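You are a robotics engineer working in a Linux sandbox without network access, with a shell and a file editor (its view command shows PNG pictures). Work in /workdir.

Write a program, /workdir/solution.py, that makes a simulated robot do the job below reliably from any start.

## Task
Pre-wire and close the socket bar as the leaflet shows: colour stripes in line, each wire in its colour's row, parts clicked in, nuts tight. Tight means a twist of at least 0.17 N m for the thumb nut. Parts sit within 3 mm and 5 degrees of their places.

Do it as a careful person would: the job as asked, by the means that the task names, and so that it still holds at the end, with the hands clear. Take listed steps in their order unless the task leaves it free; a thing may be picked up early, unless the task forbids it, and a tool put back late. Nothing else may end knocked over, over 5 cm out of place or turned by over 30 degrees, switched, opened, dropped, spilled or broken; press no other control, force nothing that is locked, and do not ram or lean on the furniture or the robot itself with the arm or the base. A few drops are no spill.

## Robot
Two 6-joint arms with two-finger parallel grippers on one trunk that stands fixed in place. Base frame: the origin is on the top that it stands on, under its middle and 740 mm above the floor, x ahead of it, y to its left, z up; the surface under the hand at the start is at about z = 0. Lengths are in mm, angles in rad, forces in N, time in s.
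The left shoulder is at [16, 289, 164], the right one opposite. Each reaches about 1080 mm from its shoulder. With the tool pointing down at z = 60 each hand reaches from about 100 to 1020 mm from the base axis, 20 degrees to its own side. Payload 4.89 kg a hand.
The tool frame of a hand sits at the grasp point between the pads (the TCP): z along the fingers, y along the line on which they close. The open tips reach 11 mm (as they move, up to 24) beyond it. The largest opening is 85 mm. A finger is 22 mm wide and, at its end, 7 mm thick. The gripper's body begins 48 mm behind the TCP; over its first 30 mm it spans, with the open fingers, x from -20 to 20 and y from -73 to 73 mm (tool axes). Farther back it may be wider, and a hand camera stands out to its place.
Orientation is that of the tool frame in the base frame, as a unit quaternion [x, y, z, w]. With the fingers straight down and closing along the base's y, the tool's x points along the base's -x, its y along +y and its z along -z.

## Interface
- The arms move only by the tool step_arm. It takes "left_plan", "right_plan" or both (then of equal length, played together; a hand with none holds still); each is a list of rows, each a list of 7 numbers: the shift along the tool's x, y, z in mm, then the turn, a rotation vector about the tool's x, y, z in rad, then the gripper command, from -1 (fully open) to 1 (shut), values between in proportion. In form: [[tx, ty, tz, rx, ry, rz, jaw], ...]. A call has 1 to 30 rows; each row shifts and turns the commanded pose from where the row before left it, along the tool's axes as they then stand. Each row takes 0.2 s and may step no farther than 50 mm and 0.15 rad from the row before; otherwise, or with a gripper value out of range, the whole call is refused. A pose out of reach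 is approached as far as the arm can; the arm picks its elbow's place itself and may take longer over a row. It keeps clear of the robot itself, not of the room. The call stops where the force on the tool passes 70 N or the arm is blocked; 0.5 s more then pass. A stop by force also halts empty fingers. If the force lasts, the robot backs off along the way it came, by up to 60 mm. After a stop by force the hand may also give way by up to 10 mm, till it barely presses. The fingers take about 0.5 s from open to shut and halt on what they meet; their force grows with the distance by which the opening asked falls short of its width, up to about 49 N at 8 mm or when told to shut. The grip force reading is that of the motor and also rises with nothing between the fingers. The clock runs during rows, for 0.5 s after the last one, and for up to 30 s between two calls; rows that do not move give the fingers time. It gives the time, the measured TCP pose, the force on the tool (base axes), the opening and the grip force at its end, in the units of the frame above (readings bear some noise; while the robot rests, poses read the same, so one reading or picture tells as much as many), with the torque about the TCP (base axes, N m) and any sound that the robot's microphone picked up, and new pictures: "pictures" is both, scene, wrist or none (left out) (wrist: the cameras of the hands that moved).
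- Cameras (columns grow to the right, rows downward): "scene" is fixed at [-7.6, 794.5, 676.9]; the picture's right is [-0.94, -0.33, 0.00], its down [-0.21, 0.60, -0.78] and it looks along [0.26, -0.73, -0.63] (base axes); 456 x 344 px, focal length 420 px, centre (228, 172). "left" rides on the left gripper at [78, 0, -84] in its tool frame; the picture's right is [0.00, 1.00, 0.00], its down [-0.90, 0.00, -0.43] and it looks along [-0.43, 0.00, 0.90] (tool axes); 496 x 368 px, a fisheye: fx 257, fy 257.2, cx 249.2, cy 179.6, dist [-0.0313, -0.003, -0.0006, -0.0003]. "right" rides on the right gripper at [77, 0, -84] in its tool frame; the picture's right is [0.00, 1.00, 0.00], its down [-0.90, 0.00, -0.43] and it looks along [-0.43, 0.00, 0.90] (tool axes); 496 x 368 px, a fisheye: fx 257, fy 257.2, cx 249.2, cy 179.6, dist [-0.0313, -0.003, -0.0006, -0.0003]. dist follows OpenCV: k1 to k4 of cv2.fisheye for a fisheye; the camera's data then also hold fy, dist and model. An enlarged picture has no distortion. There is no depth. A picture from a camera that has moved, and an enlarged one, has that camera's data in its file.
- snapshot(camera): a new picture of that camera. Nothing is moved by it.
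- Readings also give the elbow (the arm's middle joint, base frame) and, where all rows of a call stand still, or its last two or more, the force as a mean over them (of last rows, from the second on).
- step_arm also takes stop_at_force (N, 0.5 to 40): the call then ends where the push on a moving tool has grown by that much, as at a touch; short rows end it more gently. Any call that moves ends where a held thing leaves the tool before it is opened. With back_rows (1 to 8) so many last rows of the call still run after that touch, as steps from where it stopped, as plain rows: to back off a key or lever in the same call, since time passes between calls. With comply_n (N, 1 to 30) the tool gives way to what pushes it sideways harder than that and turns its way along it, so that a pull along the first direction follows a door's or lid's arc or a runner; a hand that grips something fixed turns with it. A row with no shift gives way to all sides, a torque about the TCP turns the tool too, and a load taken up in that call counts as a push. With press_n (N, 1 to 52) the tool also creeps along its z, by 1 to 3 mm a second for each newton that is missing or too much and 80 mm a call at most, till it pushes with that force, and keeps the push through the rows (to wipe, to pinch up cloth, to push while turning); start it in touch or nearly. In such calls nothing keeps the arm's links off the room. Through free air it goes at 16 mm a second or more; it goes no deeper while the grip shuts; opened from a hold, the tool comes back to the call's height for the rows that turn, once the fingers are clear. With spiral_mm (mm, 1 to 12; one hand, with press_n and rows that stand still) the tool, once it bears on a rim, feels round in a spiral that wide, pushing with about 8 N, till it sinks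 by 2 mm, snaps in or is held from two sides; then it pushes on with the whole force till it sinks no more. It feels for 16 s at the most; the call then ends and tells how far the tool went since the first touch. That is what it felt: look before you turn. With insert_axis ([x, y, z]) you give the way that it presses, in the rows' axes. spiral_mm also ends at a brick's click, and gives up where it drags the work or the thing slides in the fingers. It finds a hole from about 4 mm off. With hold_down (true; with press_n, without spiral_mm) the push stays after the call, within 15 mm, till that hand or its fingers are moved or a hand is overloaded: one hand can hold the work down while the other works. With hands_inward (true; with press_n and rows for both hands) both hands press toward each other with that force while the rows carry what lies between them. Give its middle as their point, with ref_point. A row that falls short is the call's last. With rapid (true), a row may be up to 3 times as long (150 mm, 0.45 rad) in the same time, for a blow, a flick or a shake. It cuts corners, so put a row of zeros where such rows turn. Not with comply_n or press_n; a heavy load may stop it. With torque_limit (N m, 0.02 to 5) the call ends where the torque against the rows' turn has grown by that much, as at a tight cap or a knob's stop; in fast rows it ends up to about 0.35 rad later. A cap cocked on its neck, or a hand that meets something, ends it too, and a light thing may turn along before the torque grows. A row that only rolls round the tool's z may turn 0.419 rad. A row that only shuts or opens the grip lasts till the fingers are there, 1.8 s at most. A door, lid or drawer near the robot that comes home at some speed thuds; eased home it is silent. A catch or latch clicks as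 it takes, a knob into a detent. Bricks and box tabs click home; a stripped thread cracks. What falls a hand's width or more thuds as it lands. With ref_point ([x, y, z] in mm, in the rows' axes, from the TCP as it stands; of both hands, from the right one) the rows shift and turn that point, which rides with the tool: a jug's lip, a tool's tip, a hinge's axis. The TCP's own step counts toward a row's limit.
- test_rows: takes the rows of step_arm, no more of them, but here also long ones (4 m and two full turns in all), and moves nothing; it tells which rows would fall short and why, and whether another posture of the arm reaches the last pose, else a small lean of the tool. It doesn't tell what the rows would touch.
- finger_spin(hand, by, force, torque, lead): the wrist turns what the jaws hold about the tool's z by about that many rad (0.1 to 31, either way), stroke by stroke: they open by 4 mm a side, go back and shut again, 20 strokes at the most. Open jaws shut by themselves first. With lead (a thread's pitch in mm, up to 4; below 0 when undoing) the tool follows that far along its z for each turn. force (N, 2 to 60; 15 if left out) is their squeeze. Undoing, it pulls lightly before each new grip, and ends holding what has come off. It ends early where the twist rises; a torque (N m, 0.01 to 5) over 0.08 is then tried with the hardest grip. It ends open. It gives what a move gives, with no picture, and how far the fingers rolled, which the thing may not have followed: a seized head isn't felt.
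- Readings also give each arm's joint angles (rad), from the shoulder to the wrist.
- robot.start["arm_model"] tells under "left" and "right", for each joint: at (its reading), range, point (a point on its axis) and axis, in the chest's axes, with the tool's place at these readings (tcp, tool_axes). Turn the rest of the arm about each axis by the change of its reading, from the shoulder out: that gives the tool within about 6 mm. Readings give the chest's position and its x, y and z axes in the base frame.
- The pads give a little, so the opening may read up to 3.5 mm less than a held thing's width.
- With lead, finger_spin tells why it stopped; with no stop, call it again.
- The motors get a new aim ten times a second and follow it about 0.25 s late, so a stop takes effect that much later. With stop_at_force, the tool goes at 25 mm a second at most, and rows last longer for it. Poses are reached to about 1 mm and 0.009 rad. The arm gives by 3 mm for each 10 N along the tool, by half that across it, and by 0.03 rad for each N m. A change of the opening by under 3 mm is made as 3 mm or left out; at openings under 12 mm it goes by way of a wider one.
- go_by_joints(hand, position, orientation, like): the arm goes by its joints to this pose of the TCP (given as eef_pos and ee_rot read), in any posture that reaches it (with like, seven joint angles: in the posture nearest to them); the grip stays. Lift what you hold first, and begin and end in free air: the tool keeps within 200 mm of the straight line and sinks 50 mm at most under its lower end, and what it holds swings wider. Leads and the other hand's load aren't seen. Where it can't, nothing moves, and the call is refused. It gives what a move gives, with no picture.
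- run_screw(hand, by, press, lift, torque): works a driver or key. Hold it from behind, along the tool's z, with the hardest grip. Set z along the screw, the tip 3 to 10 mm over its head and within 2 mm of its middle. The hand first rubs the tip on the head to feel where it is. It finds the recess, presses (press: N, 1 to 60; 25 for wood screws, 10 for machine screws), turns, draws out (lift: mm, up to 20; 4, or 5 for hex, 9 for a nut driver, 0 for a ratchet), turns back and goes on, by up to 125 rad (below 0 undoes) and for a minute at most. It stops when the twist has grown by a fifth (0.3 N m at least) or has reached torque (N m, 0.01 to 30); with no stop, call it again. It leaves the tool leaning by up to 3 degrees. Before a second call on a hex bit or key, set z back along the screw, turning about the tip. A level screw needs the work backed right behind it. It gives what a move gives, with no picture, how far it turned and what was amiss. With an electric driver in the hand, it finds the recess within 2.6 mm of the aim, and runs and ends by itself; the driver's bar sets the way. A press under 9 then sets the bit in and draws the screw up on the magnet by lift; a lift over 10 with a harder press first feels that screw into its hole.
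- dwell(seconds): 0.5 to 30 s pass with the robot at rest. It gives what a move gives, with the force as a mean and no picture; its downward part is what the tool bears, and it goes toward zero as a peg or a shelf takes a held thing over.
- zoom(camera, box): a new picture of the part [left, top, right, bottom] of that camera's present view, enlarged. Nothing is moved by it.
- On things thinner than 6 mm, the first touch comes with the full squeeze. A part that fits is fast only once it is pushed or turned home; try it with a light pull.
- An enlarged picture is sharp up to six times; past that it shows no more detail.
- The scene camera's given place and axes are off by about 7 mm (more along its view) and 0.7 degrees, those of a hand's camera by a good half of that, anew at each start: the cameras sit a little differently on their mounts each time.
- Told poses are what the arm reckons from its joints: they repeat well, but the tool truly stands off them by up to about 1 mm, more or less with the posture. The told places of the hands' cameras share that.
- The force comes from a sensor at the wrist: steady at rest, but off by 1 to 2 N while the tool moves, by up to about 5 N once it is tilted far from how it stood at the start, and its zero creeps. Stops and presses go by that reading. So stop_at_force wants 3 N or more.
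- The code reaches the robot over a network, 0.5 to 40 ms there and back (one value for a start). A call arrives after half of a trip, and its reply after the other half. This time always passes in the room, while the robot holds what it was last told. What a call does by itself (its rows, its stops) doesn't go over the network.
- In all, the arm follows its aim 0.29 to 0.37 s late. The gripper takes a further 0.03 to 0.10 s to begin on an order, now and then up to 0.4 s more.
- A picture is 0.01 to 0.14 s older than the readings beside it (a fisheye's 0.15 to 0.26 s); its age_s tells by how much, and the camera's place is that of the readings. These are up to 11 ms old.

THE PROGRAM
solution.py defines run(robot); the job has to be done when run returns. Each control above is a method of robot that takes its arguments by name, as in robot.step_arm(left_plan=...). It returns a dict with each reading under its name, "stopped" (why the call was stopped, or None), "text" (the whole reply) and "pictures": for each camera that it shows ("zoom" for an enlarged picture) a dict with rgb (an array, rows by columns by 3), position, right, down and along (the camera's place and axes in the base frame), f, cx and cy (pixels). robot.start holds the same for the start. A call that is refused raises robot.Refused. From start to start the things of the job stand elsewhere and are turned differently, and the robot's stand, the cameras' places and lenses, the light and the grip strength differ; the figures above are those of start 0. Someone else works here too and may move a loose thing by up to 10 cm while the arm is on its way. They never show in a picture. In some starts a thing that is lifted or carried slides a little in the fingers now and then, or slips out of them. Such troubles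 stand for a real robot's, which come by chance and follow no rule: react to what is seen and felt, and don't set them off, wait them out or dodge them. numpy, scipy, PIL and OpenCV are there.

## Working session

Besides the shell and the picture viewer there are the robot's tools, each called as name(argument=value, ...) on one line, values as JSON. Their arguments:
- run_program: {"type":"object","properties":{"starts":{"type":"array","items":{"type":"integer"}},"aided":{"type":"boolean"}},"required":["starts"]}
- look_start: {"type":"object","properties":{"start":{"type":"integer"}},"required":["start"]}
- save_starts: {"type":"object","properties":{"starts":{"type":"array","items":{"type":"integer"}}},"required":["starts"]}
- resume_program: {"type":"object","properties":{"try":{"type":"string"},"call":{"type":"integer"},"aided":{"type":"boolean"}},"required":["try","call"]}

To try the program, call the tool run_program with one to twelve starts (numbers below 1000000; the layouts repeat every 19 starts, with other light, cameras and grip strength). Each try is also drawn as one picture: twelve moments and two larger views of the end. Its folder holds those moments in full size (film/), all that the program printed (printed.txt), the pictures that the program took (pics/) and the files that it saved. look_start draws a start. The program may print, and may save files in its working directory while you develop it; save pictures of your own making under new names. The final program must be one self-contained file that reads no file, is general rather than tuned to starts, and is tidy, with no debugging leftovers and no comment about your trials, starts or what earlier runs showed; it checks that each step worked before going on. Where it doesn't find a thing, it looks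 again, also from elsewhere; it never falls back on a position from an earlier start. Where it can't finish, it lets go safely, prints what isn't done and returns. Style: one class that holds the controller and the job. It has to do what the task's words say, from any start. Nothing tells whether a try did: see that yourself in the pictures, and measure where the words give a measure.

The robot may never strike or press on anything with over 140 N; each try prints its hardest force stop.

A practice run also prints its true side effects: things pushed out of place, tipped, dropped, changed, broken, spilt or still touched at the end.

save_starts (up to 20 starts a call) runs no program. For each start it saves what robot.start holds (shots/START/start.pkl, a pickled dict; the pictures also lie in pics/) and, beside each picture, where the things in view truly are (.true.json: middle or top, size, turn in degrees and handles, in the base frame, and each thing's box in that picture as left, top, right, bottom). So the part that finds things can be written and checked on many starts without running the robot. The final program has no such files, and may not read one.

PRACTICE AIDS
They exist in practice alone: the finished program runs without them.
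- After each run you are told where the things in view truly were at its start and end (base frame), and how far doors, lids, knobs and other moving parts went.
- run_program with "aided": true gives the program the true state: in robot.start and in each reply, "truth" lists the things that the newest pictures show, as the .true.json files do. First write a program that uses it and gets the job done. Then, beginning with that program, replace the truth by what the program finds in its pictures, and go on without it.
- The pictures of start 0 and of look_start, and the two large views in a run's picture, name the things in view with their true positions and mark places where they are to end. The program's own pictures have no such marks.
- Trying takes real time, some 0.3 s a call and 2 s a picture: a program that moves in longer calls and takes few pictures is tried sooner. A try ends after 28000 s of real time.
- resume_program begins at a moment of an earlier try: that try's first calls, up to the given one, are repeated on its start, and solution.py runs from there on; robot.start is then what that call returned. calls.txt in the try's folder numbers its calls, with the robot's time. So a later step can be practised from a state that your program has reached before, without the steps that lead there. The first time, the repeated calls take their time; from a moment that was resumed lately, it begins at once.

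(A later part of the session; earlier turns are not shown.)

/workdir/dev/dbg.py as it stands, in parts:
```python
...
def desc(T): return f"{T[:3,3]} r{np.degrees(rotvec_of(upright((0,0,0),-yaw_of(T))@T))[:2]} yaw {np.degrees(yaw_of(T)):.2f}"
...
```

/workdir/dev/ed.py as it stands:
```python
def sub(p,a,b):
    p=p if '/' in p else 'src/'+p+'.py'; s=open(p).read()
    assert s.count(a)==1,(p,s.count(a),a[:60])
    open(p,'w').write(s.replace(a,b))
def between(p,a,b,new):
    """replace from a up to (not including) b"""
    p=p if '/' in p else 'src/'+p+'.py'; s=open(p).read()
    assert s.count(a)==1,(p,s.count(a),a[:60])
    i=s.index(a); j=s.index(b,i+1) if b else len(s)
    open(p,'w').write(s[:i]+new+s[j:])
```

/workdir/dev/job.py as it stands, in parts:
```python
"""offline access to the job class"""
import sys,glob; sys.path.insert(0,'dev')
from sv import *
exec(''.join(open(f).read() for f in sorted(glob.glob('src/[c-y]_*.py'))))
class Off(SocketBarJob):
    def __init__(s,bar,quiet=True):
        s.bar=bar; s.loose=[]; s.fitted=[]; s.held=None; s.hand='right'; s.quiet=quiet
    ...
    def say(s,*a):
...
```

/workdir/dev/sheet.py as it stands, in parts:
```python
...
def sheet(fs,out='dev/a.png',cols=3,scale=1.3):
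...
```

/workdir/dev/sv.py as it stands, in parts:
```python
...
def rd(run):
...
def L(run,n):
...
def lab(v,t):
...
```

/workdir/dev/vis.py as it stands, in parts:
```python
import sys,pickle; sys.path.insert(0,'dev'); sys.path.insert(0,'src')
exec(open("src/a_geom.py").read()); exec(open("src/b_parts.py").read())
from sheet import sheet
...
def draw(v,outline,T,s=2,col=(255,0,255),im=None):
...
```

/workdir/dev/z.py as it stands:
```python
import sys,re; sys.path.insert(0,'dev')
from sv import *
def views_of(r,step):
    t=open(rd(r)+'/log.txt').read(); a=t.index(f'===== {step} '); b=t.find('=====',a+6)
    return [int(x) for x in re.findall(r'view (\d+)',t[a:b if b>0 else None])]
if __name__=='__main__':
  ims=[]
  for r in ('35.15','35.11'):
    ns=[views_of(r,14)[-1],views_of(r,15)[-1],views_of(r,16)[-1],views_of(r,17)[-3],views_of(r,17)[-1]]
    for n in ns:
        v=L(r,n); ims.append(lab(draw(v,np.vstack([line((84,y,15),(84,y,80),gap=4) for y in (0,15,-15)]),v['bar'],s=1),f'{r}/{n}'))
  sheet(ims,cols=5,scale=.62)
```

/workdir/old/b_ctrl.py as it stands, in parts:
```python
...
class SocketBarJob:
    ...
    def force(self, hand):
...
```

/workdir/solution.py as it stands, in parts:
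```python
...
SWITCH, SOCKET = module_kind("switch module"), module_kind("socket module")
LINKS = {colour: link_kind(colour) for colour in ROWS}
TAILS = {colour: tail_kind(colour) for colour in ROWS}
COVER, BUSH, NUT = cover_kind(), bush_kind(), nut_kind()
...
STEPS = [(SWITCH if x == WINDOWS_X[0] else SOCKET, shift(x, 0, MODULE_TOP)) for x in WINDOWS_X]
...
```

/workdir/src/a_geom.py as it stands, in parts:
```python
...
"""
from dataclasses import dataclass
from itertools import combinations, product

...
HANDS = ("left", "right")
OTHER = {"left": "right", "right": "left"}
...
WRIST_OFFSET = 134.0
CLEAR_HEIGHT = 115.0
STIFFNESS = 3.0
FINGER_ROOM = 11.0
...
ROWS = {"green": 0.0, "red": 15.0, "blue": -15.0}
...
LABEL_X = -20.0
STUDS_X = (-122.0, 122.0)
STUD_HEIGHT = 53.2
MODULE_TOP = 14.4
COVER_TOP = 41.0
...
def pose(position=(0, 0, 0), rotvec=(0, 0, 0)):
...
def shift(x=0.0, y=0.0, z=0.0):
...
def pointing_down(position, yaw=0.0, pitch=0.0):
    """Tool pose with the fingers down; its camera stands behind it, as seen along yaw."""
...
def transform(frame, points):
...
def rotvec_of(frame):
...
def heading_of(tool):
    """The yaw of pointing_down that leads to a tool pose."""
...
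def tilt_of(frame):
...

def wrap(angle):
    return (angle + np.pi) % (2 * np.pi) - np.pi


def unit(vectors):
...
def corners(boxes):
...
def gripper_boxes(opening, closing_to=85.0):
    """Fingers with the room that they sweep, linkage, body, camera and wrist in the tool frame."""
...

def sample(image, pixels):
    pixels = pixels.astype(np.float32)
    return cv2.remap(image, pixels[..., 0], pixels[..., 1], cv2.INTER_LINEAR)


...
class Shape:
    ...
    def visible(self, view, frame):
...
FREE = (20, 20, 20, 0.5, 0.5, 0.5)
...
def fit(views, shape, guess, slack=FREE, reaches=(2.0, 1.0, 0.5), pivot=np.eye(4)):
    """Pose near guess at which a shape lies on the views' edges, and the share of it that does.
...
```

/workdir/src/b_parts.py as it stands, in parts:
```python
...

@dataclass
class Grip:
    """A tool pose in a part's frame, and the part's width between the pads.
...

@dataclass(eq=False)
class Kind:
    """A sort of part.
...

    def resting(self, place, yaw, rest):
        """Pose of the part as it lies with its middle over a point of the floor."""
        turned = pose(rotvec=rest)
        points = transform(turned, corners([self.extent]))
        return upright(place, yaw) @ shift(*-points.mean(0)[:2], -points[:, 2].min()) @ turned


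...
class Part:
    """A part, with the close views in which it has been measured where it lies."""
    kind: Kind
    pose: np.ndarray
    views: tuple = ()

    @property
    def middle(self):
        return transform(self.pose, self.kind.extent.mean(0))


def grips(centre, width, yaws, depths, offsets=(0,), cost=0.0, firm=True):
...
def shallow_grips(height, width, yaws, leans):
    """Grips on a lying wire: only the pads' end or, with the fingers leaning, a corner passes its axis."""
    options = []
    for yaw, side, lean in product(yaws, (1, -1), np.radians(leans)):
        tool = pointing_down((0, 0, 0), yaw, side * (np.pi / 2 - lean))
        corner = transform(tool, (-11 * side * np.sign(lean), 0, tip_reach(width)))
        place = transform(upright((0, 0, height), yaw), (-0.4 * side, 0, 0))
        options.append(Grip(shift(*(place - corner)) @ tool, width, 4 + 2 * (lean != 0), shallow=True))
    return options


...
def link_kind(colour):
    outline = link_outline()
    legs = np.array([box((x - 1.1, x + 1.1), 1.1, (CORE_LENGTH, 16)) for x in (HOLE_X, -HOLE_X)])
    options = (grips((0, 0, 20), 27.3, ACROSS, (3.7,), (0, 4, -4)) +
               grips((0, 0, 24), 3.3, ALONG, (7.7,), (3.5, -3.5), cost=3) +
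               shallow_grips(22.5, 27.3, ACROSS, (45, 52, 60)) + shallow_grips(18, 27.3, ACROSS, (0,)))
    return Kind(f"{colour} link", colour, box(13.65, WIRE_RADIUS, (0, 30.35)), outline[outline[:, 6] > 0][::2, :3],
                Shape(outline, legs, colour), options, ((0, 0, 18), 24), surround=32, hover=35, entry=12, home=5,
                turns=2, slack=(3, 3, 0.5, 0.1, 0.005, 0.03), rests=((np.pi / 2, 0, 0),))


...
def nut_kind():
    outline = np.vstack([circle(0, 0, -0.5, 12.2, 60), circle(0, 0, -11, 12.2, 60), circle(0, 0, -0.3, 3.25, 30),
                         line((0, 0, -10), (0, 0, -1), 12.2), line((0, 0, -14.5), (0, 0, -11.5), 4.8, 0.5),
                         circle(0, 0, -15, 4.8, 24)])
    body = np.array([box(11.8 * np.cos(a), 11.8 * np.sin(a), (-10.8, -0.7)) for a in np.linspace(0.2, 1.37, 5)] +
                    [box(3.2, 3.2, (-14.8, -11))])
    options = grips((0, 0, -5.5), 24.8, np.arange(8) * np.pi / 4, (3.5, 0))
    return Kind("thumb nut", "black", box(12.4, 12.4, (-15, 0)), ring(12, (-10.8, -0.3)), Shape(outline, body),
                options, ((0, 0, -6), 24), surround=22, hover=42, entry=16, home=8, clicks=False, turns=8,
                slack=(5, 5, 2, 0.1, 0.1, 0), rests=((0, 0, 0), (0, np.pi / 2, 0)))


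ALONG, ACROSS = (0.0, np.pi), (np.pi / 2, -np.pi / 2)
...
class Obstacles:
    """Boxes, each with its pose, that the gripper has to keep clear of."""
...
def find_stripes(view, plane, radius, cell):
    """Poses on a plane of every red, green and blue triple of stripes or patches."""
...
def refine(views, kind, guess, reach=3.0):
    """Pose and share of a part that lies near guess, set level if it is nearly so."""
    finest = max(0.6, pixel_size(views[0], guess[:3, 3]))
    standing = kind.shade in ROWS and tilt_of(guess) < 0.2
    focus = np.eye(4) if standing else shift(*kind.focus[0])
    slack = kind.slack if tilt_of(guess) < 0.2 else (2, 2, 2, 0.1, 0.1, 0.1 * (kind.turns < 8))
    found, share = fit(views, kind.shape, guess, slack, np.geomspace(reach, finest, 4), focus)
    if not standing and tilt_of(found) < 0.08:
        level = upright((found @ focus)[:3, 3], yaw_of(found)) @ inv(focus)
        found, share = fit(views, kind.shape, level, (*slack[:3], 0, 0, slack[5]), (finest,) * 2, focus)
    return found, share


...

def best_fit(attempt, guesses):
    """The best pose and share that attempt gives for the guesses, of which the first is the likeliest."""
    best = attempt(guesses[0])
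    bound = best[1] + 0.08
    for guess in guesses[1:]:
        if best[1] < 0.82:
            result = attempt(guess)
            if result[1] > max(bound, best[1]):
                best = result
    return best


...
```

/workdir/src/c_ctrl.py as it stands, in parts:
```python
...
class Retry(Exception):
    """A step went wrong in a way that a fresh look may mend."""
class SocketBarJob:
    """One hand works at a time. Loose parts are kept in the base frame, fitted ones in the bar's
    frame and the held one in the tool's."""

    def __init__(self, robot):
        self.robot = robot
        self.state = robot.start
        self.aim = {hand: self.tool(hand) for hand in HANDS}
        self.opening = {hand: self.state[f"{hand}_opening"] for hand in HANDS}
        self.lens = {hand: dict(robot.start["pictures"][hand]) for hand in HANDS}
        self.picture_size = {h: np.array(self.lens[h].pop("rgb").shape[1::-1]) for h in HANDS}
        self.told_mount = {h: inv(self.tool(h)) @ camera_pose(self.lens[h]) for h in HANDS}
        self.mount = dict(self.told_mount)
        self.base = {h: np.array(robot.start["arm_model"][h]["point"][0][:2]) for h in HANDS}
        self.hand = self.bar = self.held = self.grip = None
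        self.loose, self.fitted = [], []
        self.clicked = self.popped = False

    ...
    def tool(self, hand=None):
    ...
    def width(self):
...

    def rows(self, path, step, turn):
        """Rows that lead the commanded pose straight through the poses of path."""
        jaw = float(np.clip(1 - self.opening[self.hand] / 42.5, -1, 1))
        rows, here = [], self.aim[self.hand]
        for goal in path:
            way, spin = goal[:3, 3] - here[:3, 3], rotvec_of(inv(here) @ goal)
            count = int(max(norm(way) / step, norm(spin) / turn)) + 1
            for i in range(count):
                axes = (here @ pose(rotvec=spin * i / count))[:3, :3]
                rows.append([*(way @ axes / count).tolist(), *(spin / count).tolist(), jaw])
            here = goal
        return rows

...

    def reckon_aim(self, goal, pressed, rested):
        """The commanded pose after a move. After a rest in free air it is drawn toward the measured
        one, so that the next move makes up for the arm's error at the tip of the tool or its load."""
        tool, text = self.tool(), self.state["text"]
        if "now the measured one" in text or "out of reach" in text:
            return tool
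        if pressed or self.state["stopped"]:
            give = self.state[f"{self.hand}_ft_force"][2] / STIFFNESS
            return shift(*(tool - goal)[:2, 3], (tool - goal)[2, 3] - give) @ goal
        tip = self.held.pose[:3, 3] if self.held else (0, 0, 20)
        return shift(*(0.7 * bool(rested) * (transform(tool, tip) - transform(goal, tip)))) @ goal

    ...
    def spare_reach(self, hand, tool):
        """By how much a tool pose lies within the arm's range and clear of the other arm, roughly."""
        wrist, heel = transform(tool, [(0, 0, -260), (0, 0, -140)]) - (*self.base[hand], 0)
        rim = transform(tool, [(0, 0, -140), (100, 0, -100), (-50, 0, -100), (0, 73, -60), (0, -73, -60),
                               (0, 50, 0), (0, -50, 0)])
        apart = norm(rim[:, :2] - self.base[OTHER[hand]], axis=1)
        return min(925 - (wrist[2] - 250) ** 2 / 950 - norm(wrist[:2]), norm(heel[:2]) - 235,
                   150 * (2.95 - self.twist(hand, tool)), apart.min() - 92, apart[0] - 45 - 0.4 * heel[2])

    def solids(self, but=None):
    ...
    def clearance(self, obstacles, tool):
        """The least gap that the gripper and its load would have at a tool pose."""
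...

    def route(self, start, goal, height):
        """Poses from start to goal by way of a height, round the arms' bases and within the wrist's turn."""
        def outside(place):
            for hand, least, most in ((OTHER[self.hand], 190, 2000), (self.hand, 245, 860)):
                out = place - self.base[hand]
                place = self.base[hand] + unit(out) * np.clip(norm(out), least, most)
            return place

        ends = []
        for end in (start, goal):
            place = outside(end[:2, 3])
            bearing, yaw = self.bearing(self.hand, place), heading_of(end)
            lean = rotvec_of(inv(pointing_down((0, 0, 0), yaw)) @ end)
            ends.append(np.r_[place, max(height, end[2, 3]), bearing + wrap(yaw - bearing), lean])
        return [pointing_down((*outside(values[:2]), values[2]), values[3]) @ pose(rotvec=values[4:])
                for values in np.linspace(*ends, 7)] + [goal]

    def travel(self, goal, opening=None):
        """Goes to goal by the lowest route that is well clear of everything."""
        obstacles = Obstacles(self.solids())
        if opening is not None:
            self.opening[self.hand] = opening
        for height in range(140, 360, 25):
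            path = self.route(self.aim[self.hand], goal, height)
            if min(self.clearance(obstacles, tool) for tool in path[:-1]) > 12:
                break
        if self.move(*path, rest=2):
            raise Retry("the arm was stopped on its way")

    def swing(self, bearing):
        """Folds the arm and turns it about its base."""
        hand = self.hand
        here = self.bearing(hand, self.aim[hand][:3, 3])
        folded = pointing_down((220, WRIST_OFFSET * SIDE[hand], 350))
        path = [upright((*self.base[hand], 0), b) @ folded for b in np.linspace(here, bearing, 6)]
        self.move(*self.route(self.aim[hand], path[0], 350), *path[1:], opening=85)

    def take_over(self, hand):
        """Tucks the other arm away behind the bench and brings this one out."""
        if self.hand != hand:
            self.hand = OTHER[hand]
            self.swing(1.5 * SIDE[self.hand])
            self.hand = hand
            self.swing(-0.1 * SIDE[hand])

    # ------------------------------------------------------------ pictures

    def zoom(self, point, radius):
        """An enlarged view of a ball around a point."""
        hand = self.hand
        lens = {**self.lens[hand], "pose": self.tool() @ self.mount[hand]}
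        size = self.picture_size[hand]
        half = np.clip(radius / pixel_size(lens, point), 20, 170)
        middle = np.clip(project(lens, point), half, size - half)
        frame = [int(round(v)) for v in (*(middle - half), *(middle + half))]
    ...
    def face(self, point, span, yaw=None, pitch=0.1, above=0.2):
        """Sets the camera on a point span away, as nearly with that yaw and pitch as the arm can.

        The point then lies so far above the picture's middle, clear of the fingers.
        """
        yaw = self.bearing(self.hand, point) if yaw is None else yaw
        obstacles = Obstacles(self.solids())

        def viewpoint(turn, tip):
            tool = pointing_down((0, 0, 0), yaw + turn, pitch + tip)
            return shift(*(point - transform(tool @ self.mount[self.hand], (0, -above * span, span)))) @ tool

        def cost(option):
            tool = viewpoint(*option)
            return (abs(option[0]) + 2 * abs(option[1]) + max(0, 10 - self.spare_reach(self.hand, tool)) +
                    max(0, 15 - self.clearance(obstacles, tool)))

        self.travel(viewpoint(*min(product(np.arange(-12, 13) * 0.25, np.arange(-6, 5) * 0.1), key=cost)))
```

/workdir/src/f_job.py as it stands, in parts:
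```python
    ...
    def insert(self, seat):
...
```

```bash
cd /workdir && PYTHONPATH=dev python3 - <<'EOP'
from ed import *
sub('b_parts',"(-11 * side * np.sign(lean), 0","(11 * side * np.sign(lean), 0")
EOP
cat dev/sv.py; cat > dev/y.py <<'EOP'
import sys,time; sys.path.insert(0,'dev')
from job import *
from z import views_of
for k in (LINKS['red'],TAILS['red']):
    rest=k.resting((0,0,0),0,k.rests[0])
    for g in k.grips:
        if g.shallow:
            T=rest@g.tool; pts=transform(T,corners(gripper_boxes(g.width+11,g.width)))
            if np.pi-tilt_of(T)<1.2: print(k.name,'lean',round(np.degrees(np.pi-tilt_of(T))),round(np.degrees(np.pi-tilt_of(g.tool))),'low',pts[:16,2].min().round(2),pts[:,2].min().round(2),'seat low',transform(g.tool,corners(gripper_boxes(g.width+11,g.width)))[:,2].min().round(1))
ims=[]
for r,s in (('35.8',3),('35.12',1),('35.14',0),('35.14',14)):
    ns=views_of(r,s); print(ns)
    ims.append(lab(L(r,ns[3])['rgb'].copy(),r))
sheet(ims,cols=4,scale=.7)
EOP
python3 dev/y.py
```

```text
import sys; sys.path.insert(0,'dev')
from vis import *
import glob
def rd(run):
    a=str(run).split('.'); return sorted(glob.glob(f'runs/{int(a[0]):03d}_start'+(a[1] if len(a)>1 else '*')))[0]
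def L(run,n):
    d=rd(run)
    v=pickle.load(open(f'{d}/v{int(n):04d}.pkl','rb')); v['rgb']=cv2.imdecode(v['rgb'],1); return v
def nums(run): return sorted(int(f[-8:-4]) for f in glob.glob(rd(run)+'/v[0-9]*.pkl'))
def lab(v,t):
    im=v['rgb'][:,:,::-1].copy() if isinstance(v,dict) else v; cv2.putText(im,str(t),(4,22),0,.8,(255,0,255),2); return im
if __name__=='__main__':
    run,cols,scale=sys.argv[1],int(sys.argv[2]),float(sys.argv[3]); ns=[]
    for a in sys.argv[4:] or ['0-9999']:
        lo,hi=(a.split('-')*2)[:2]; ns+=[n for n in nums(run) if int(lo)<=n<=int(hi)]
    sheet([lab(L(run,n),n) for n in ns],cols=cols,scale=scale)
def gridded(v,plane,half,cell=.08,tick=5):
    im,g=rectify(v,plane,half,cell); im=im[::-1,:,::-1].astype(np.uint8).copy(); H=im.shape[0]
    for x in np.arange(-(half[0]//tick)*tick,half[0]+.1,tick):
        for y in np.arange(-(half[1]//tick)*tick,half[1]+.1,tick):
            cv2.drawMarker(im,(int(round((x+half[0])/cell)),H-1-int(round((y+half[1])/cell))),(255,0,255) if x or y else (0,255,255),0,7)
    return im
red link lean 45 45 low 1.25 1.25 seat low 6.9
red link lean 52 38 low 1.25 -5.16 seat low 9.0
red link lean 60 30 low 1.25 -24.07 seat low 11.5
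red link lean 45 45 low 1.25 1.25 seat low 6.9
red link lean 52 38 low 1.25 1.25 seat low 9.0
red link lean 60 30 low 1.25 1.25 seat low 11.5
red link lean 0 90 low 1.25 1.25 seat low -38.0
red link lean 0 90 low 1.25 1.25 seat low -82.0
red tail lean 45 45 low 1.25 1.25 seat low 42.4
red tail lean 52 38 low 1.25 1.25 seat low 44.5
red tail lean 60 30 low 1.25 1.25 seat low 47.0
red tail lean 45 45 low 1.25 1.25 seat low 42.4
red tail lean 52 38 low 1.25 -4.97 seat low 44.5
red tail lean 60 30 low 1.25 -23.92 seat low 47.0
red tail lean 0 90 low 1.25 1.25 seat low -60.0
red tail lean 0 90 low 1.25 1.25 seat low -16.0
[116, 119, 125, 126, 132, 133, 139, 140, 146, 147, 154]
[75, 78, 85, 86, 92, 93, 99, 100, 106, 107, 114]
[54, 57, 63, 64, 71]
[337, 340, 346, 347, 354]
```

View /workdir/dev/a.png

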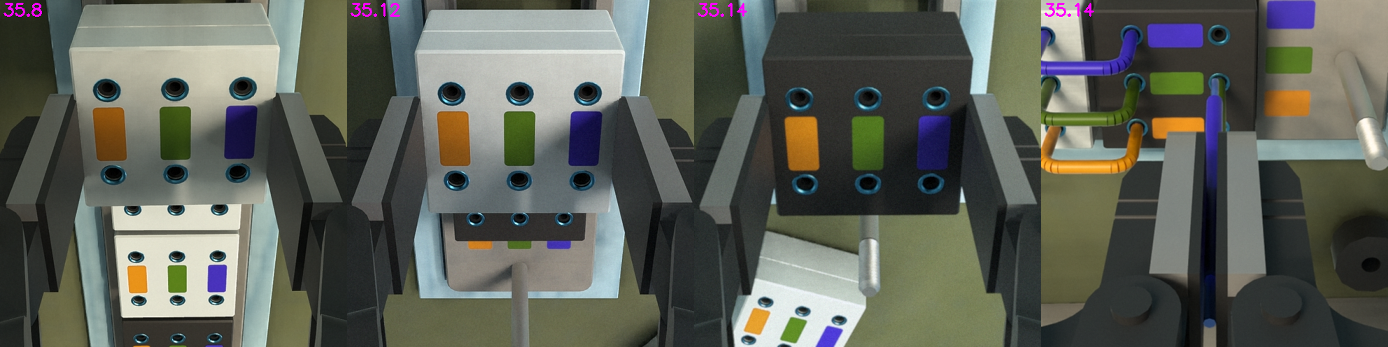

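```bash
cd /workdir && cat > dev/y.py <<'EOP'
import sys,time; sys.path.insert(0,'dev')
from job import *
from z import views_of
ims=[]
for r,s in (('35.8',3),('35.12',1),('35.14',0),('35.14',1),('35.14',2)):
    ns=views_of(r,s); v=L(r,ns[3]); 
    P=v['tool']@shift(z=7.5); pl=shift(*P[:3,3]); 
    g=find_stripes(v,pl,30,.5)[0]
    T,sh=fit([v],SOCKET.shape,g,FREE,(2,1,.5,.5)); print(r,desc(inv(v['tool']@pose(rotvec=(0,np.pi,0)))@T),sh)
    ims.append(lab(draw(v,SOCKET.shape.outline,T,s=1),r))
    print('   ',[l.strip()[:150] for l in open(rd(r)+'/log.txt').read().split(f'===== {s} ')[1].split('\n') if 'plan' in l or 'locate' in l][:4])
sheet(ims,cols=5,scale=.55)
EOP
python3 dev/y.py
```

```text
35.8 [ -1.92  -0.02 -16.95] yaw -0.02 tilt 0.97 0.9947916666666666
    ['plan socket module right stops 0 cost 1.18 w 45 lean 0.0 0.0 [-0.    0.   10.12] [-72.    0.   14.4] r[0. 0.] yaw 0.00', 'locate socket module [168.96 180.02  34.17] r[0. 0.] yaw 43.93 1.0 d 1.92', 'plan socket module right stops 0 cost 1.18 w 45 lean 0.0 0.0 [-0.    0.   10.12] [-72.    0.   14.4] r[0. 0.] yaw 0.00', 'locate socket module [168.95 179.98  34.13] r[0. 0.] yaw 43.94 1.0 d 0.06']
35.12 [ -0.02   0.09 -17.8 ] yaw -0.11 tilt 0.31 0.9947916666666666
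    ['plan socket module right stops 0 cost 1.98 w 45 lean 0.0 0.0 [-0.    0.   10.12] [24.   0.  14.4] r[0. 0.] yaw 0.00', 'locate socket module [298.57 453.27  26.5 ] r[0. 0.] yaw -59.13 1.0 d 2.34', 'plan socket module right stops 0 cost 1.97 w 45 lean 0.0 0.0 [-0.    0.   10.12] [24.   0.  14.4] r[0. 0.] yaw 0.00', 'locate socket module [298.22 453.19  27.16] r[0. 0.] yaw -59.15 1.0 d 0.75']
35.14 [  0.2   -0.36 -14.62] yaw -0.14 tilt 0.25 0.9947916666666666
    ['plan switch module right stops 0 cost 1.36 w 45 lean 0.0 0.0 [-0.    0.   10.12] [72.   0.  14.4] r[0. 0.] yaw 0.00', 'locate switch module [284.1  377.44  34.31] r[0. 0.] yaw -157.66 1.0 d 1.56', 'plan switch module right stops 0 cost 1.36 w 45 lean 0.0 0.0 [-0.    0.   10.12] [72.   0.  14.4] r[0. 0.] yaw 0.00', 'locate switch module [284.1  377.33  34.78] r[0. 0.] yaw -157.69 0.99 d 0.48']
35.14 [  0.79  -0.36 -11.67] yaw 0.03 tilt 0.50 0.9791666666666666
    ['plan socket module right stops 0 cost 1.31 w 45 lean 0.0 0.0 [-0.    0.   10.12] [24.   0.  14.4] r[0. 0.] yaw 0.00', 'locate socket module [357.22 408.73  34.15] r[0. 0.] yaw 166.74 1.0 d 1.43', 'plan socket module right stops 0 cost 1.31 w 45 lean 0.0 0.0 [-0.    0.   10.12] [24.   0.  14.4] r[0. 0.] yaw 0.00', 'locate socket module [357.21 408.45  34.91] r[0. 0.] yaw 166.72 1.0 d 0.8']
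35.14 [  0.25  -0.35 -14.24] yaw -0.07 tilt 0.11 0.984375
    ['plan socket module right stops 0 cost 1.61 w 45 lean 0.0 0.0 [-0.    0.   10.12] [-24.    0.   14.4] r[0. 0.] yaw 0.00', 'locate socket module [210.84 395.04  33.34] r[0. 0.] yaw -164.09 1.0 d 0.77', 'plan socket module right stops 0 cost 1.6 w 45 lean 0.0 0.0 [-0.    0.   10.12] [-24.    0.   14.4] r[0. 0.] yaw 0.00', 'locate socket module [211.04 394.81  33.78] r[0. 0.] yaw -164.13 0.97 d 0.54']
```

View /workdir/dev/a.png

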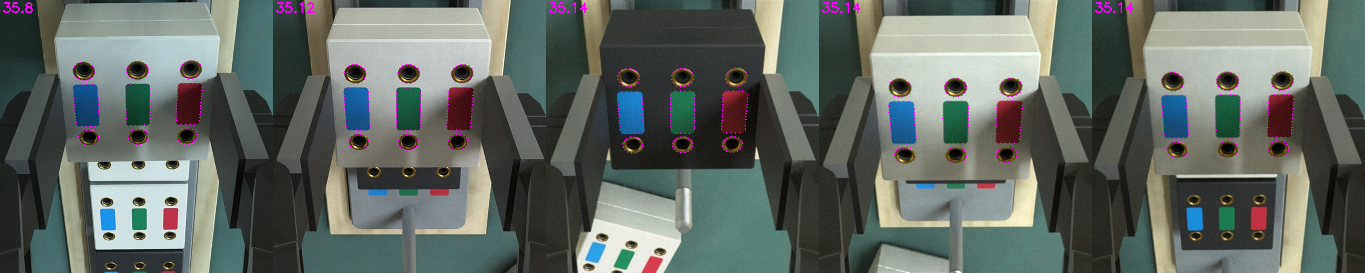

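```bash
cd /workdir && cat > dev/y.py <<'EOP'
import sys,time,re; sys.path.insert(0,'dev')
from job import *
from z import views_of
def held_views(r):
    t=open(rd(r)+'/log.txt').read().split('===== ')[1:]
    for s in t:
        i=int(s.split()[0]); k=STEPS[i][0]; g=None; last=None
        for l in s.split('\n'):
            m=re.search(r'plan .* w (\S+) lean (\S+) (\S+) \[(.*?)\]',l)
            if m: g=(float(m[1]),float(m[2]),float(m[3]),np.array(m[4].split(),float))
            m=re.match(r'\s+view (\d+)',l)
            if m: last=int(m[1])
            if l.startswith('   held') and g[2]<.01: yield i,k,g,last,float(l.split()[-1]); break
if __name__=='__main__':
  ims=[]
  for r in sys.argv[1:]:
    for i,k,g,n,sh in held_views(r):
        if k not in TAILS.values() and k not in (BUSH,NUT): continue
        v=L(r,n)
        c=[x for x in k.grips if x.width==g[0] and norm(x.tool[:3,3]-g[3])<.05 and tilt_of(x.tool)>3.1][0]
        T=v['tool']@inv(c.tool)
        res=[]
        for d in (-3,0,3,6,9,12):
            gs=shift(z=-d)@T; piv=inv(gs)@v['tool']@shift(z=15)
            F,s=fit([v],k.shape,gs,(1.5,.5,1.5,.005,.02,.01),(1.5,1,.6),piv); res.append(((T-F)[2,3],s))
        print(r,i,k.name,sh,' '.join(f'{a:.1f}:{b:.2f}' for a,b in res))
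        if k in TAILS.values(): ims.append(lab(draw(v,k.shape.visible(v,T),T,s=1),f'{r} {i}'))
  sheet(ims,cols=6,scale=.55)
EOP
python3 dev/y.py 35.14 35.18
```

```text
35.14 13 green tail 0.92 -2.4:0.99 0.0:0.98 2.5:0.99 6.3:0.66 8.9:0.62 11.5:0.61
35.14 14 red tail 0.46 -3.0:0.50 0.0:0.45 3.2:0.40 6.1:0.45 9.0:0.50 12.1:0.60
35.14 15 blue tail 0.67 -2.6:0.79 0.5:0.77 3.5:0.72 6.6:0.69 9.7:0.67 12.2:0.69
35.14 17 cable bush 0.52 -3.1:0.55 0.3:0.67 2.6:0.95 5.4:0.85 9.5:0.71 11.8:0.72
35.14 18 thumb nut 0.96 -1.0:0.99 -0.3:0.97 0.6:0.94 6.3:0.38 9.5:0.49 11.5:0.49
35.14 19 thumb nut 0.9 -0.8:0.94 -0.1:0.96 0.6:0.95 6.9:0.42 9.6:0.57 11.5:0.57
35.18 13 green tail 1.0 -2.8:0.95 0.1:0.97 2.7:0.97 6.3:0.76 9.0:0.77 12.3:0.70
35.18 14 red tail 0.66 -3.0:0.62 0.4:0.62 3.3:0.63 5.9:0.64 9.3:0.73 12.1:0.69
35.18 15 blue tail 0.66 -2.6:0.60 0.4:0.68 3.6:0.74 6.5:0.76 9.6:0.80 12.1:0.74
35.18 17 cable bush 0.9 -2.0:0.84 0.7:0.96 1.4:0.95 5.5:0.73 8.8:0.91 11.1:0.74
```

View /workdir/dev/a.png

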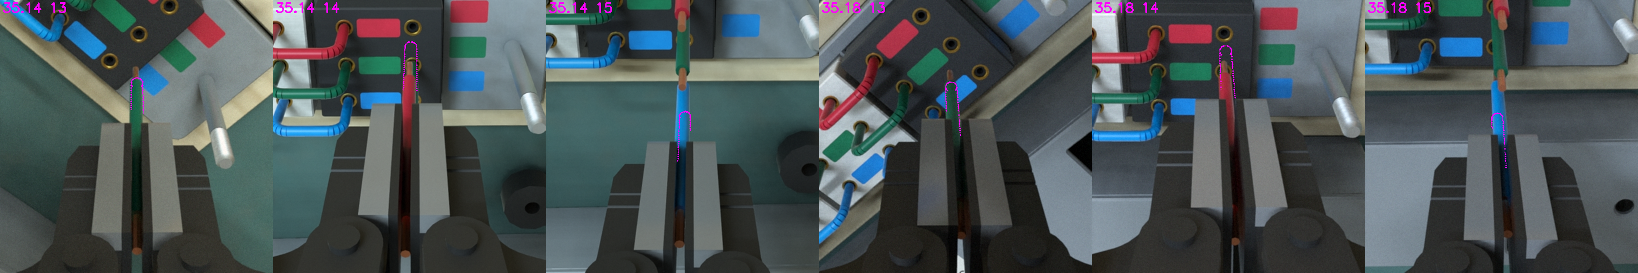

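```bash
cd /workdir && python3 - <<'EOP'
import glob,re,numpy as np,collections
D=collections.defaultdict(list)
for f in sorted(glob.glob('runs/035_*/log.txt')):
    for l in open(f):
        m=re.match(r'\s+view (\d+)',l)
        if m: n=int(m[1])
        m=re.match(r'\s+locate (\w+ \w+) (\[.*?\]) r(\[.*?\]) yaw (\S+) (\S+) d (\S+)',l)
        if m:
            D[m[1].split()[1]].append(float(m[5]))
            if float(m[5])<.7 and 'nut' not in l: print(f[9:17],n,m[1],m[2],m[3],m[5],m[6])
for k,v in D.items(): print(k,len(v),np.percentile(v,[0,5,25,50]))
EOP
```

```text
start18/ 160 red link [ 234.68 -339.37    8.74] [-2.47 -0.01] 0.61 0.78
start18/ 172 red link [ 234.61 -339.41    9.58] [-2.37 -0.02] 0.69 0.88
start18/ 191 blue link [ 324.41 -339.12    8.49] [-3.27 -0.01] 0.63 0.65
start18/ 203 blue link [ 324.83 -339.48    8.74] [-3.41  0.03] 0.6 0.97
start18/ 215 blue link [ 324.31 -339.13    8.59] [-3.17  0.  ] 0.64 0.41
start18/ 227 blue link [ 324.64 -339.37    8.83] [-2.74 -0.01] 0.6 0.69
start18/ 239 blue link [ 324.38 -339.25    8.42] [-3.29 -0.  ] 0.63 0.59
start18/ 291 green link [ 279.84 -231.1     8.74] [-4.09  0.11] 0.67 0.57
start18/ 311 red link [ 234.2  -285.22    9.24] [-3.23 -0.02] 0.63 0.63
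start18/ 323 red link [ 234.06 -285.04    9.41] [-2.72 -0.  ] 0.63 0.3
start18/ 335 red link [ 234.26 -285.15    9.59] [-3.01 -0.  ] 0.64 0.56
start18/ 347 red link [ 234.16 -285.02    9.58] [-2.71  0.01] 0.67 0.69
start18/ 366 red link [ 234.11 -231.15    9.32] [-2.72  0.02] 0.64 0.1
start18/ 378 red link [ 234.09 -231.1     9.32] [-3.2  -0.01] 0.62 0.53
start18/ 530 cable bush [478.19 -51.41  22.45] [ 0.27 11.15] 0.62 1.2
module 80 [0.79   0.8995 0.9775 1.    ]
link 140 [0.6  0.63 0.83 0.87]
tail 36 [0.91   0.9175 0.9475 0.96  ]
cover 12 [0.81   0.8485 0.9225 0.935 ]
bush 14 [0.62   0.724  0.8625 0.915 ]
nut 33 [0.02  0.598 0.67  0.86 ]
```

```bash
cd /workdir && python3 - <<'EOP'
import glob,re,numpy as np,collections
np.set_printoptions(precision=2,suppress=True)
D=collections.defaultdict(list); H=collections.defaultdict(list); R=collections.defaultdict(list)
for f in sorted(glob.glob('runs/035_*/log.txt')):
    for l in open(f):
        if '=====' in l: k=l.split()[-1]
        m=re.match(r'\s+check \[(.*?)\] r\[(.*?)\] yaw (\S+) (\S+)',l)
        if m: p=np.array(m[1].split(),float); D[k].append([np.hypot(*p[:2]),abs(p[2]),np.abs(np.array(m[2].split(),float)).max(),float(m[4])])
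        m=re.match(r'\s+lowered (\S+)',l)
        if m: H[k].append(float(m[1]))
        m=re.match(r'\s+released (\S+)',l)
        if m: R[k].append(float(m[1]))
for k,v in D.items(): v=np.array(v); print(k,len(v),'med',np.median(v,0),'max',v.max(0)[:3],'minshare',v[:,3].min(),'\n   lowered',np.sort(H[k]).round(1)[::max(1,len(H[k])//25)],'\n   released',np.percentile(R[k],[0,10,50,90,100]))
EOP
```

```text
module 34 med [0.56 0.54 0.   1.  ] max [1.72 1.49 5.04] minshare 0.61 
   lowered [ 3.4  3.7  3.9  4.   4.1  4.1  4.2  4.2  4.2  4.3  4.3  4.5  4.6  4.7
  4.7  4.8  4.9  5.1  5.3  5.5  5.6  6.   6.2  6.7  7.1  7.3  7.4  7.8
  7.9  8.1  8.5  8.6  9.3  9.4  9.9 10.  11.2 11.3 11.5 11.7 12.2 12.7] 
   released [-1.85 -0.87 -0.23  0.94  4.58]
link 58 med [0.52 0.03 0.45 0.89] max [1.9  0.11 2.2 ] minshare 0.82 
   lowered [-0.8 -0.2  0.1  0.1  0.2  0.2  0.2  0.3  0.4  0.4  0.5  0.5  0.5  0.5
  0.5  0.6  0.6  0.6  0.7  0.7  0.8  0.8  0.8  1.   1.   1.1  1.3  6.9
  7.6] 
   released [-1.7  -0.99 -0.61 -0.06  1.2 ]
tail 18 med [0.83 0.02 2.15 0.89] max [ 3.34  0.05 10.26] minshare 0.6 
   lowered [0.  0.6 0.6 0.7 0.8 0.8 0.8 0.8 0.9 0.9 0.9 1.  1.  1.  7.8 8.  8.3 9.6] 
   released [-0.77 -0.57 -0.23 -0.09  0.85]
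cover 6 med [1.29 0.84 0.   0.93] max [1.91 3.12 6.29] minshare 0.82 
   lowered [-0.1  0.1  0.1  0.1  0.5  0.9] 
   released [0.12 0.25 0.75 1.31 1.52]
bush 6 med [0.53 0.49 0.   0.91] max [0.71 1.11 0.  ] minshare 0.9 
   lowered [-0.1  0.6  0.6  0.8  1.2  3.3] 
   released [-1.61 -1.25 -0.74  1.34  2.24]
nut 10 med [0.71 1.09 0.   0.92] max [1.92 1.98 0.  ] minshare 0.9 
   lowered [ 5.8  6.   6.3  6.4  6.6  6.6  6.7  6.9  7.1 12. ] 
   released [5.88 6.1  6.56 6.89 7.13]
```

```bash
cd /workdir && PYTHONPATH=dev python3 - <<'EOP'
from ed import *
# ---- geometry
sub('a_geom','from dataclasses import dataclass\n','from dataclasses import dataclass, replace\n')
sub('a_geom','CLEAR_HEIGHT = 115.0\n','CARRY_HEIGHT = 60.0\n')
sub('a_geom','STUDS_X = (-122.0, 122.0)\n','STUDS_X = (-122.0, 122.0)\nSURVEY_X = (400, 250, 80, -90, -260)\n')
sub('a_geom','def wrap(angle):','''def interpolate(start, path, step, turn):
    """Poses from start straight through those of path, no farther apart than a step and a turn."""
    poses = [start]
    for goal in path:
        here = poses[-1]
        way, spin = goal[:3, 3] - here[:3, 3], rotvec_of(inv(here) @ goal)
        count = int(max(norm(way) / step, norm(spin) / turn)) + 1
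        poses += [shift(*(part * way)) @ here @ pose(rotvec=part * spin) for part in np.linspace(0, 1, count + 1)[1:]]
    return poses


def wrap(angle):''')
sub('a_geom','def sample(image, pixels):','''def point_at(view, pixel, height):
    """The point at a height that a pixel of an enlarged picture shows."""
    eye = view["pose"][:3, 3]
    ray = view["pose"][:3, :3] @ (*(pixel - (view["cx"], view["cy"])), view["f"])
    return eye + ray * (height - eye[2]) / ray[2]


def sample(image, pixels):''')
# ---- parts
sub('b_parts','@dataclass\nclass Grip:','@dataclass(eq=False)\nclass Grip:')
sub('b_parts','''    """A part, with the close views in which it has been measured where it lies."""
    kind: Kind
    pose: np.ndarray
    views: tuple = ()
''','''    """A part, with the close views that have measured it where it lies and the grips tried on it."""
    kind: Kind
    pose: np.ndarray
    views: tuple = ()
    tried: tuple = ()
''')
sub('b_parts','''    def resting(self, place, yaw, rest):''','''    @property
    def is_wire(self):
        return self.shade in ROWS

    def resting(self, place, yaw, rest):''')
s=open('src/b_parts.py').read().replace('kind.shade in ROWS','kind.is_wire'); open('src/b_parts.py','w').write(s)
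sub('b_parts','27.3, ACROSS, (3.7,), (0, 4, -4))','27.3, ACROSS, (7, 3.7), (0, 4, -4))')
sub('b_parts','24.8, np.arange(8) * np.pi / 4, (3.5, 0))','24.8, np.arange(8) * np.pi / 4, (6, 2))')
sub('b_parts','''def best_fit(attempt, guesses):''','''def best_fit(attempt, guesses):''')

# ---- controller
sub('c_ctrl','''        self.hand = self.bar = self.held = self.grip = None
''','''        self.hand = self.bar = self.held = self.grip = self.lost = None
''')
sub('c_ctrl','''    frame and the held one in the tool's."""''','''    frame and the held one in the tool's; lost is the point at which a part went missing."""''')
between('c_ctrl','    def rows(self, path, step, turn):','    def reckon_aim(','''    def force(self):
        return np.array(self.state[f"{self.hand}_ft_force"])

    def rows(self, path, step, turn):
        """Rows that lead the commanded pose straight through the poses of path."""
        jaw = float(np.clip(1 - self.opening[self.hand] / 42.5, -1, 1))
        poses = interpolate(self.aim[self.hand], path, step, turn)
        steps = [inv(here) @ there for here, there in zip(poses, poses[1:])]
        return [[*each[:3, 3].tolist(), *rotvec_of(each).tolist(), jaw] for each in steps]

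    def move(self, *path, opening=None, step=45.0, turn=0.14, rest=0, **options):
        """Runs through path and returns why the arm was stopped, or None."""
        hand = self.hand
        if opening is not None:
            self.opening[hand] = opening
        path = path or (self.aim[hand],)
        rows = self.rows([*path] + [path[-1]] * rest, step, turn)
        for first in range(0, len(rows), 30):
            self.state = self.robot.step_arm(**{f"{hand}_plan": rows[first:first + 30]}, **options)
            text = self.state["text"]
            stopped = self.state["stopped"] or ("out of reach" if "out of reach" in text else None)
            self.clicked |= "heard" in text and ("snap" in text or "click" in text)
            self.popped |= "heard" in text and "pop" in text
            if stopped:
                break
        self.aim[hand] = self.reckon_aim(path[-1], "press_n" in options, rest)
        if self.held:
            self.check_hold(stopped)
        return stopped

    def check_hold(self, stopped):
        name = self.held.kind.name
        if "left the tool" in str(stopped) or self.width() < 1.2:
            self.lost, self.held = transform(self.tool(), self.held.middle), None
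            raise Retry(f"the {name} slipped out of the fingers")
        if abs(self.width() - self.grip.width) > 4:
            self.grip = replace(self.grip, width=self.width())
            raise Retry(f"the {name} has turned in the fingers")

''')
sub('c_ctrl','''give = self.state[f"{self.hand}_ft_force"][2] / STIFFNESS''','give = self.force()[2] / STIFFNESS')
sub('c_ctrl','apart.min() - 92,','apart.min() - 100,')
between('c_ctrl','    def route(self, start, goal, height):','    def swing(self','''    def route(self, start, goal, height):
        """Poses from start to goal by way of a height, round the arms' bases and within the wrist's turn."""
        def within_range(place, z, lean):
            farthest = 900 - (z + 10) ** 2 / 950 - 260 * np.sin(norm(lean))
            for hand, least, most in ((OTHER[self.hand], 190, 2000), (self.hand, 245, farthest)):
                out = place - self.base[hand]
                place = self.base[hand] + unit(out) * np.clip(norm(out), least, most)
            return place

        ends = []
        for end in (start, goal):
            bearing, yaw = self.bearing(self.hand, end[:3, 3]), heading_of(end)
            lean = rotvec_of(inv(pointing_down((0, 0, 0), yaw)) @ end)
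            ends.append(np.r_[end[:2, 3], max(height, end[2, 3]), bearing + wrap(yaw - bearing), lean])
        path = []
        for share in np.linspace(0, 1, 7):
            x, y, z, yaw, *lean = (1 - share) * ends[0] + share * ends[1]
            outward = min(self.spare_reach(self.hand, shift(z=z - end[2, 3]) @ end) for end in (start, goal)) > 0
            place = within_range(np.array([x, y]), z * (not outward), np.multiply(lean, not outward))
            path.append(pointing_down((*place, z), yaw) @ pose(rotvec=lean))
        return path + [goal]

    def within_reach(self, *tools, hover=0.0):
        """Whether the arm can go to these poses, to each from so far above it."""
        path, here = [], self.aim[self.hand]
        for tool in tools:
            above = shift(z=hover) @ tool
            path += self.route(here, above, 140)[::2] + [above, tool]
            here = above
        plan = {f"{self.hand}_plan": self.rows(path, 400, 1.5)[:30]}
        return "fall short" not in self.robot.test_rows(**plan)["text"]

    def travel(self, goal, opening=None, exactly=True):
        """Goes to goal by the lowest route that is well clear of everything."""
        obstacles, start, lowest = Obstacles(self.solids()), self.aim[self.hand], 140
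        if opening is not None:
            self.opening[self.hand] = opening
        if self.held:
            load = transform(self.held.pose, corners([self.held.kind.extent]))
            lowest = CARRY_HEIGHT + max(24, load[:, 2].max())
        room = min(13, self.clearance(obstacles, start), self.clearance(obstacles, goal)) - 1
        for height in np.arange(lowest, 350, 15):
            path = self.route(start, goal, height)
            if all(self.clearance(obstacles, tool) > room for tool in interpolate(path[0], path[1:-1], 12, 0.15)):
                break
        stopped = self.move(*path, step=30 if self.held else 45, rest=2)
        if stopped and (exactly or self.state["stopped"]):
            raise Retry("the arm was stopped on its way")

''')
sub('c_ctrl','self.route(self.aim[hand], path[0], 350)','self.route(self.aim[hand], path[0], 200)')
sub('c_ctrl','''    # ------------------------------------------------------------ pictures
''','''    def hand_for(self, point):
        """The hand that can best go round a point."""
        return min(HANDS, key=lambda hand: abs(norm(point[:2] - self.base[hand]) - 520) + 120 * (hand != self.hand))

    # ------------------------------------------------------------ pictures
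''')
between('c_ctrl','        self.travel(viewpoint(*min(',None,'''        options = sorted(product(np.arange(-12, 13) * 0.25, np.arange(-6, 5) * 0.1), key=cost)
        tools = [viewpoint(*option) for option in options[:24:2]]
        self.travel(next(filter(self.within_reach, tools), tools[0]), exactly=False)

''')
EOP
sed -n '/def route/,/def within_reach/p' src/c_ctrl.py
```

```text
    def route(self, start, goal, height):
        """Poses from start to goal by way of a height, round the arms' bases and within the wrist's turn."""
        def within_range(place, z, lean):
            farthest = 900 - (z + 10) ** 2 / 950 - 260 * np.sin(norm(lean))
            for hand, least, most in ((OTHER[self.hand], 190, 2000), (self.hand, 245, farthest)):
                out = place - self.base[hand]
                place = self.base[hand] + unit(out) * np.clip(norm(out), least, most)
            return place

        ends = []
        for end in (start, goal):
            bearing, yaw = self.bearing(self.hand, end[:3, 3]), heading_of(end)
            lean = rotvec_of(inv(pointing_down((0, 0, 0), yaw)) @ end)
            ends.append(np.r_[end[:2, 3], max(height, end[2, 3]), bearing + wrap(yaw - bearing), lean])
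        path = []
        for share in np.linspace(0, 1, 7):
            x, y, z, yaw, *lean = (1 - share) * ends[0] + share * ends[1]
            outward = min(self.spare_reach(self.hand, shift(z=z - end[2, 3]) @ end) for end in (start, goal)) > 0
            place = within_range(np.array([x, y]), z * (not outward), np.multiply(lean, not outward))
            path.append(pointing_down((*place, z), yaw) @ pose(rotvec=lean))
        return path + [goal]

    def within_reach(self, *tools, hover=0.0):
```

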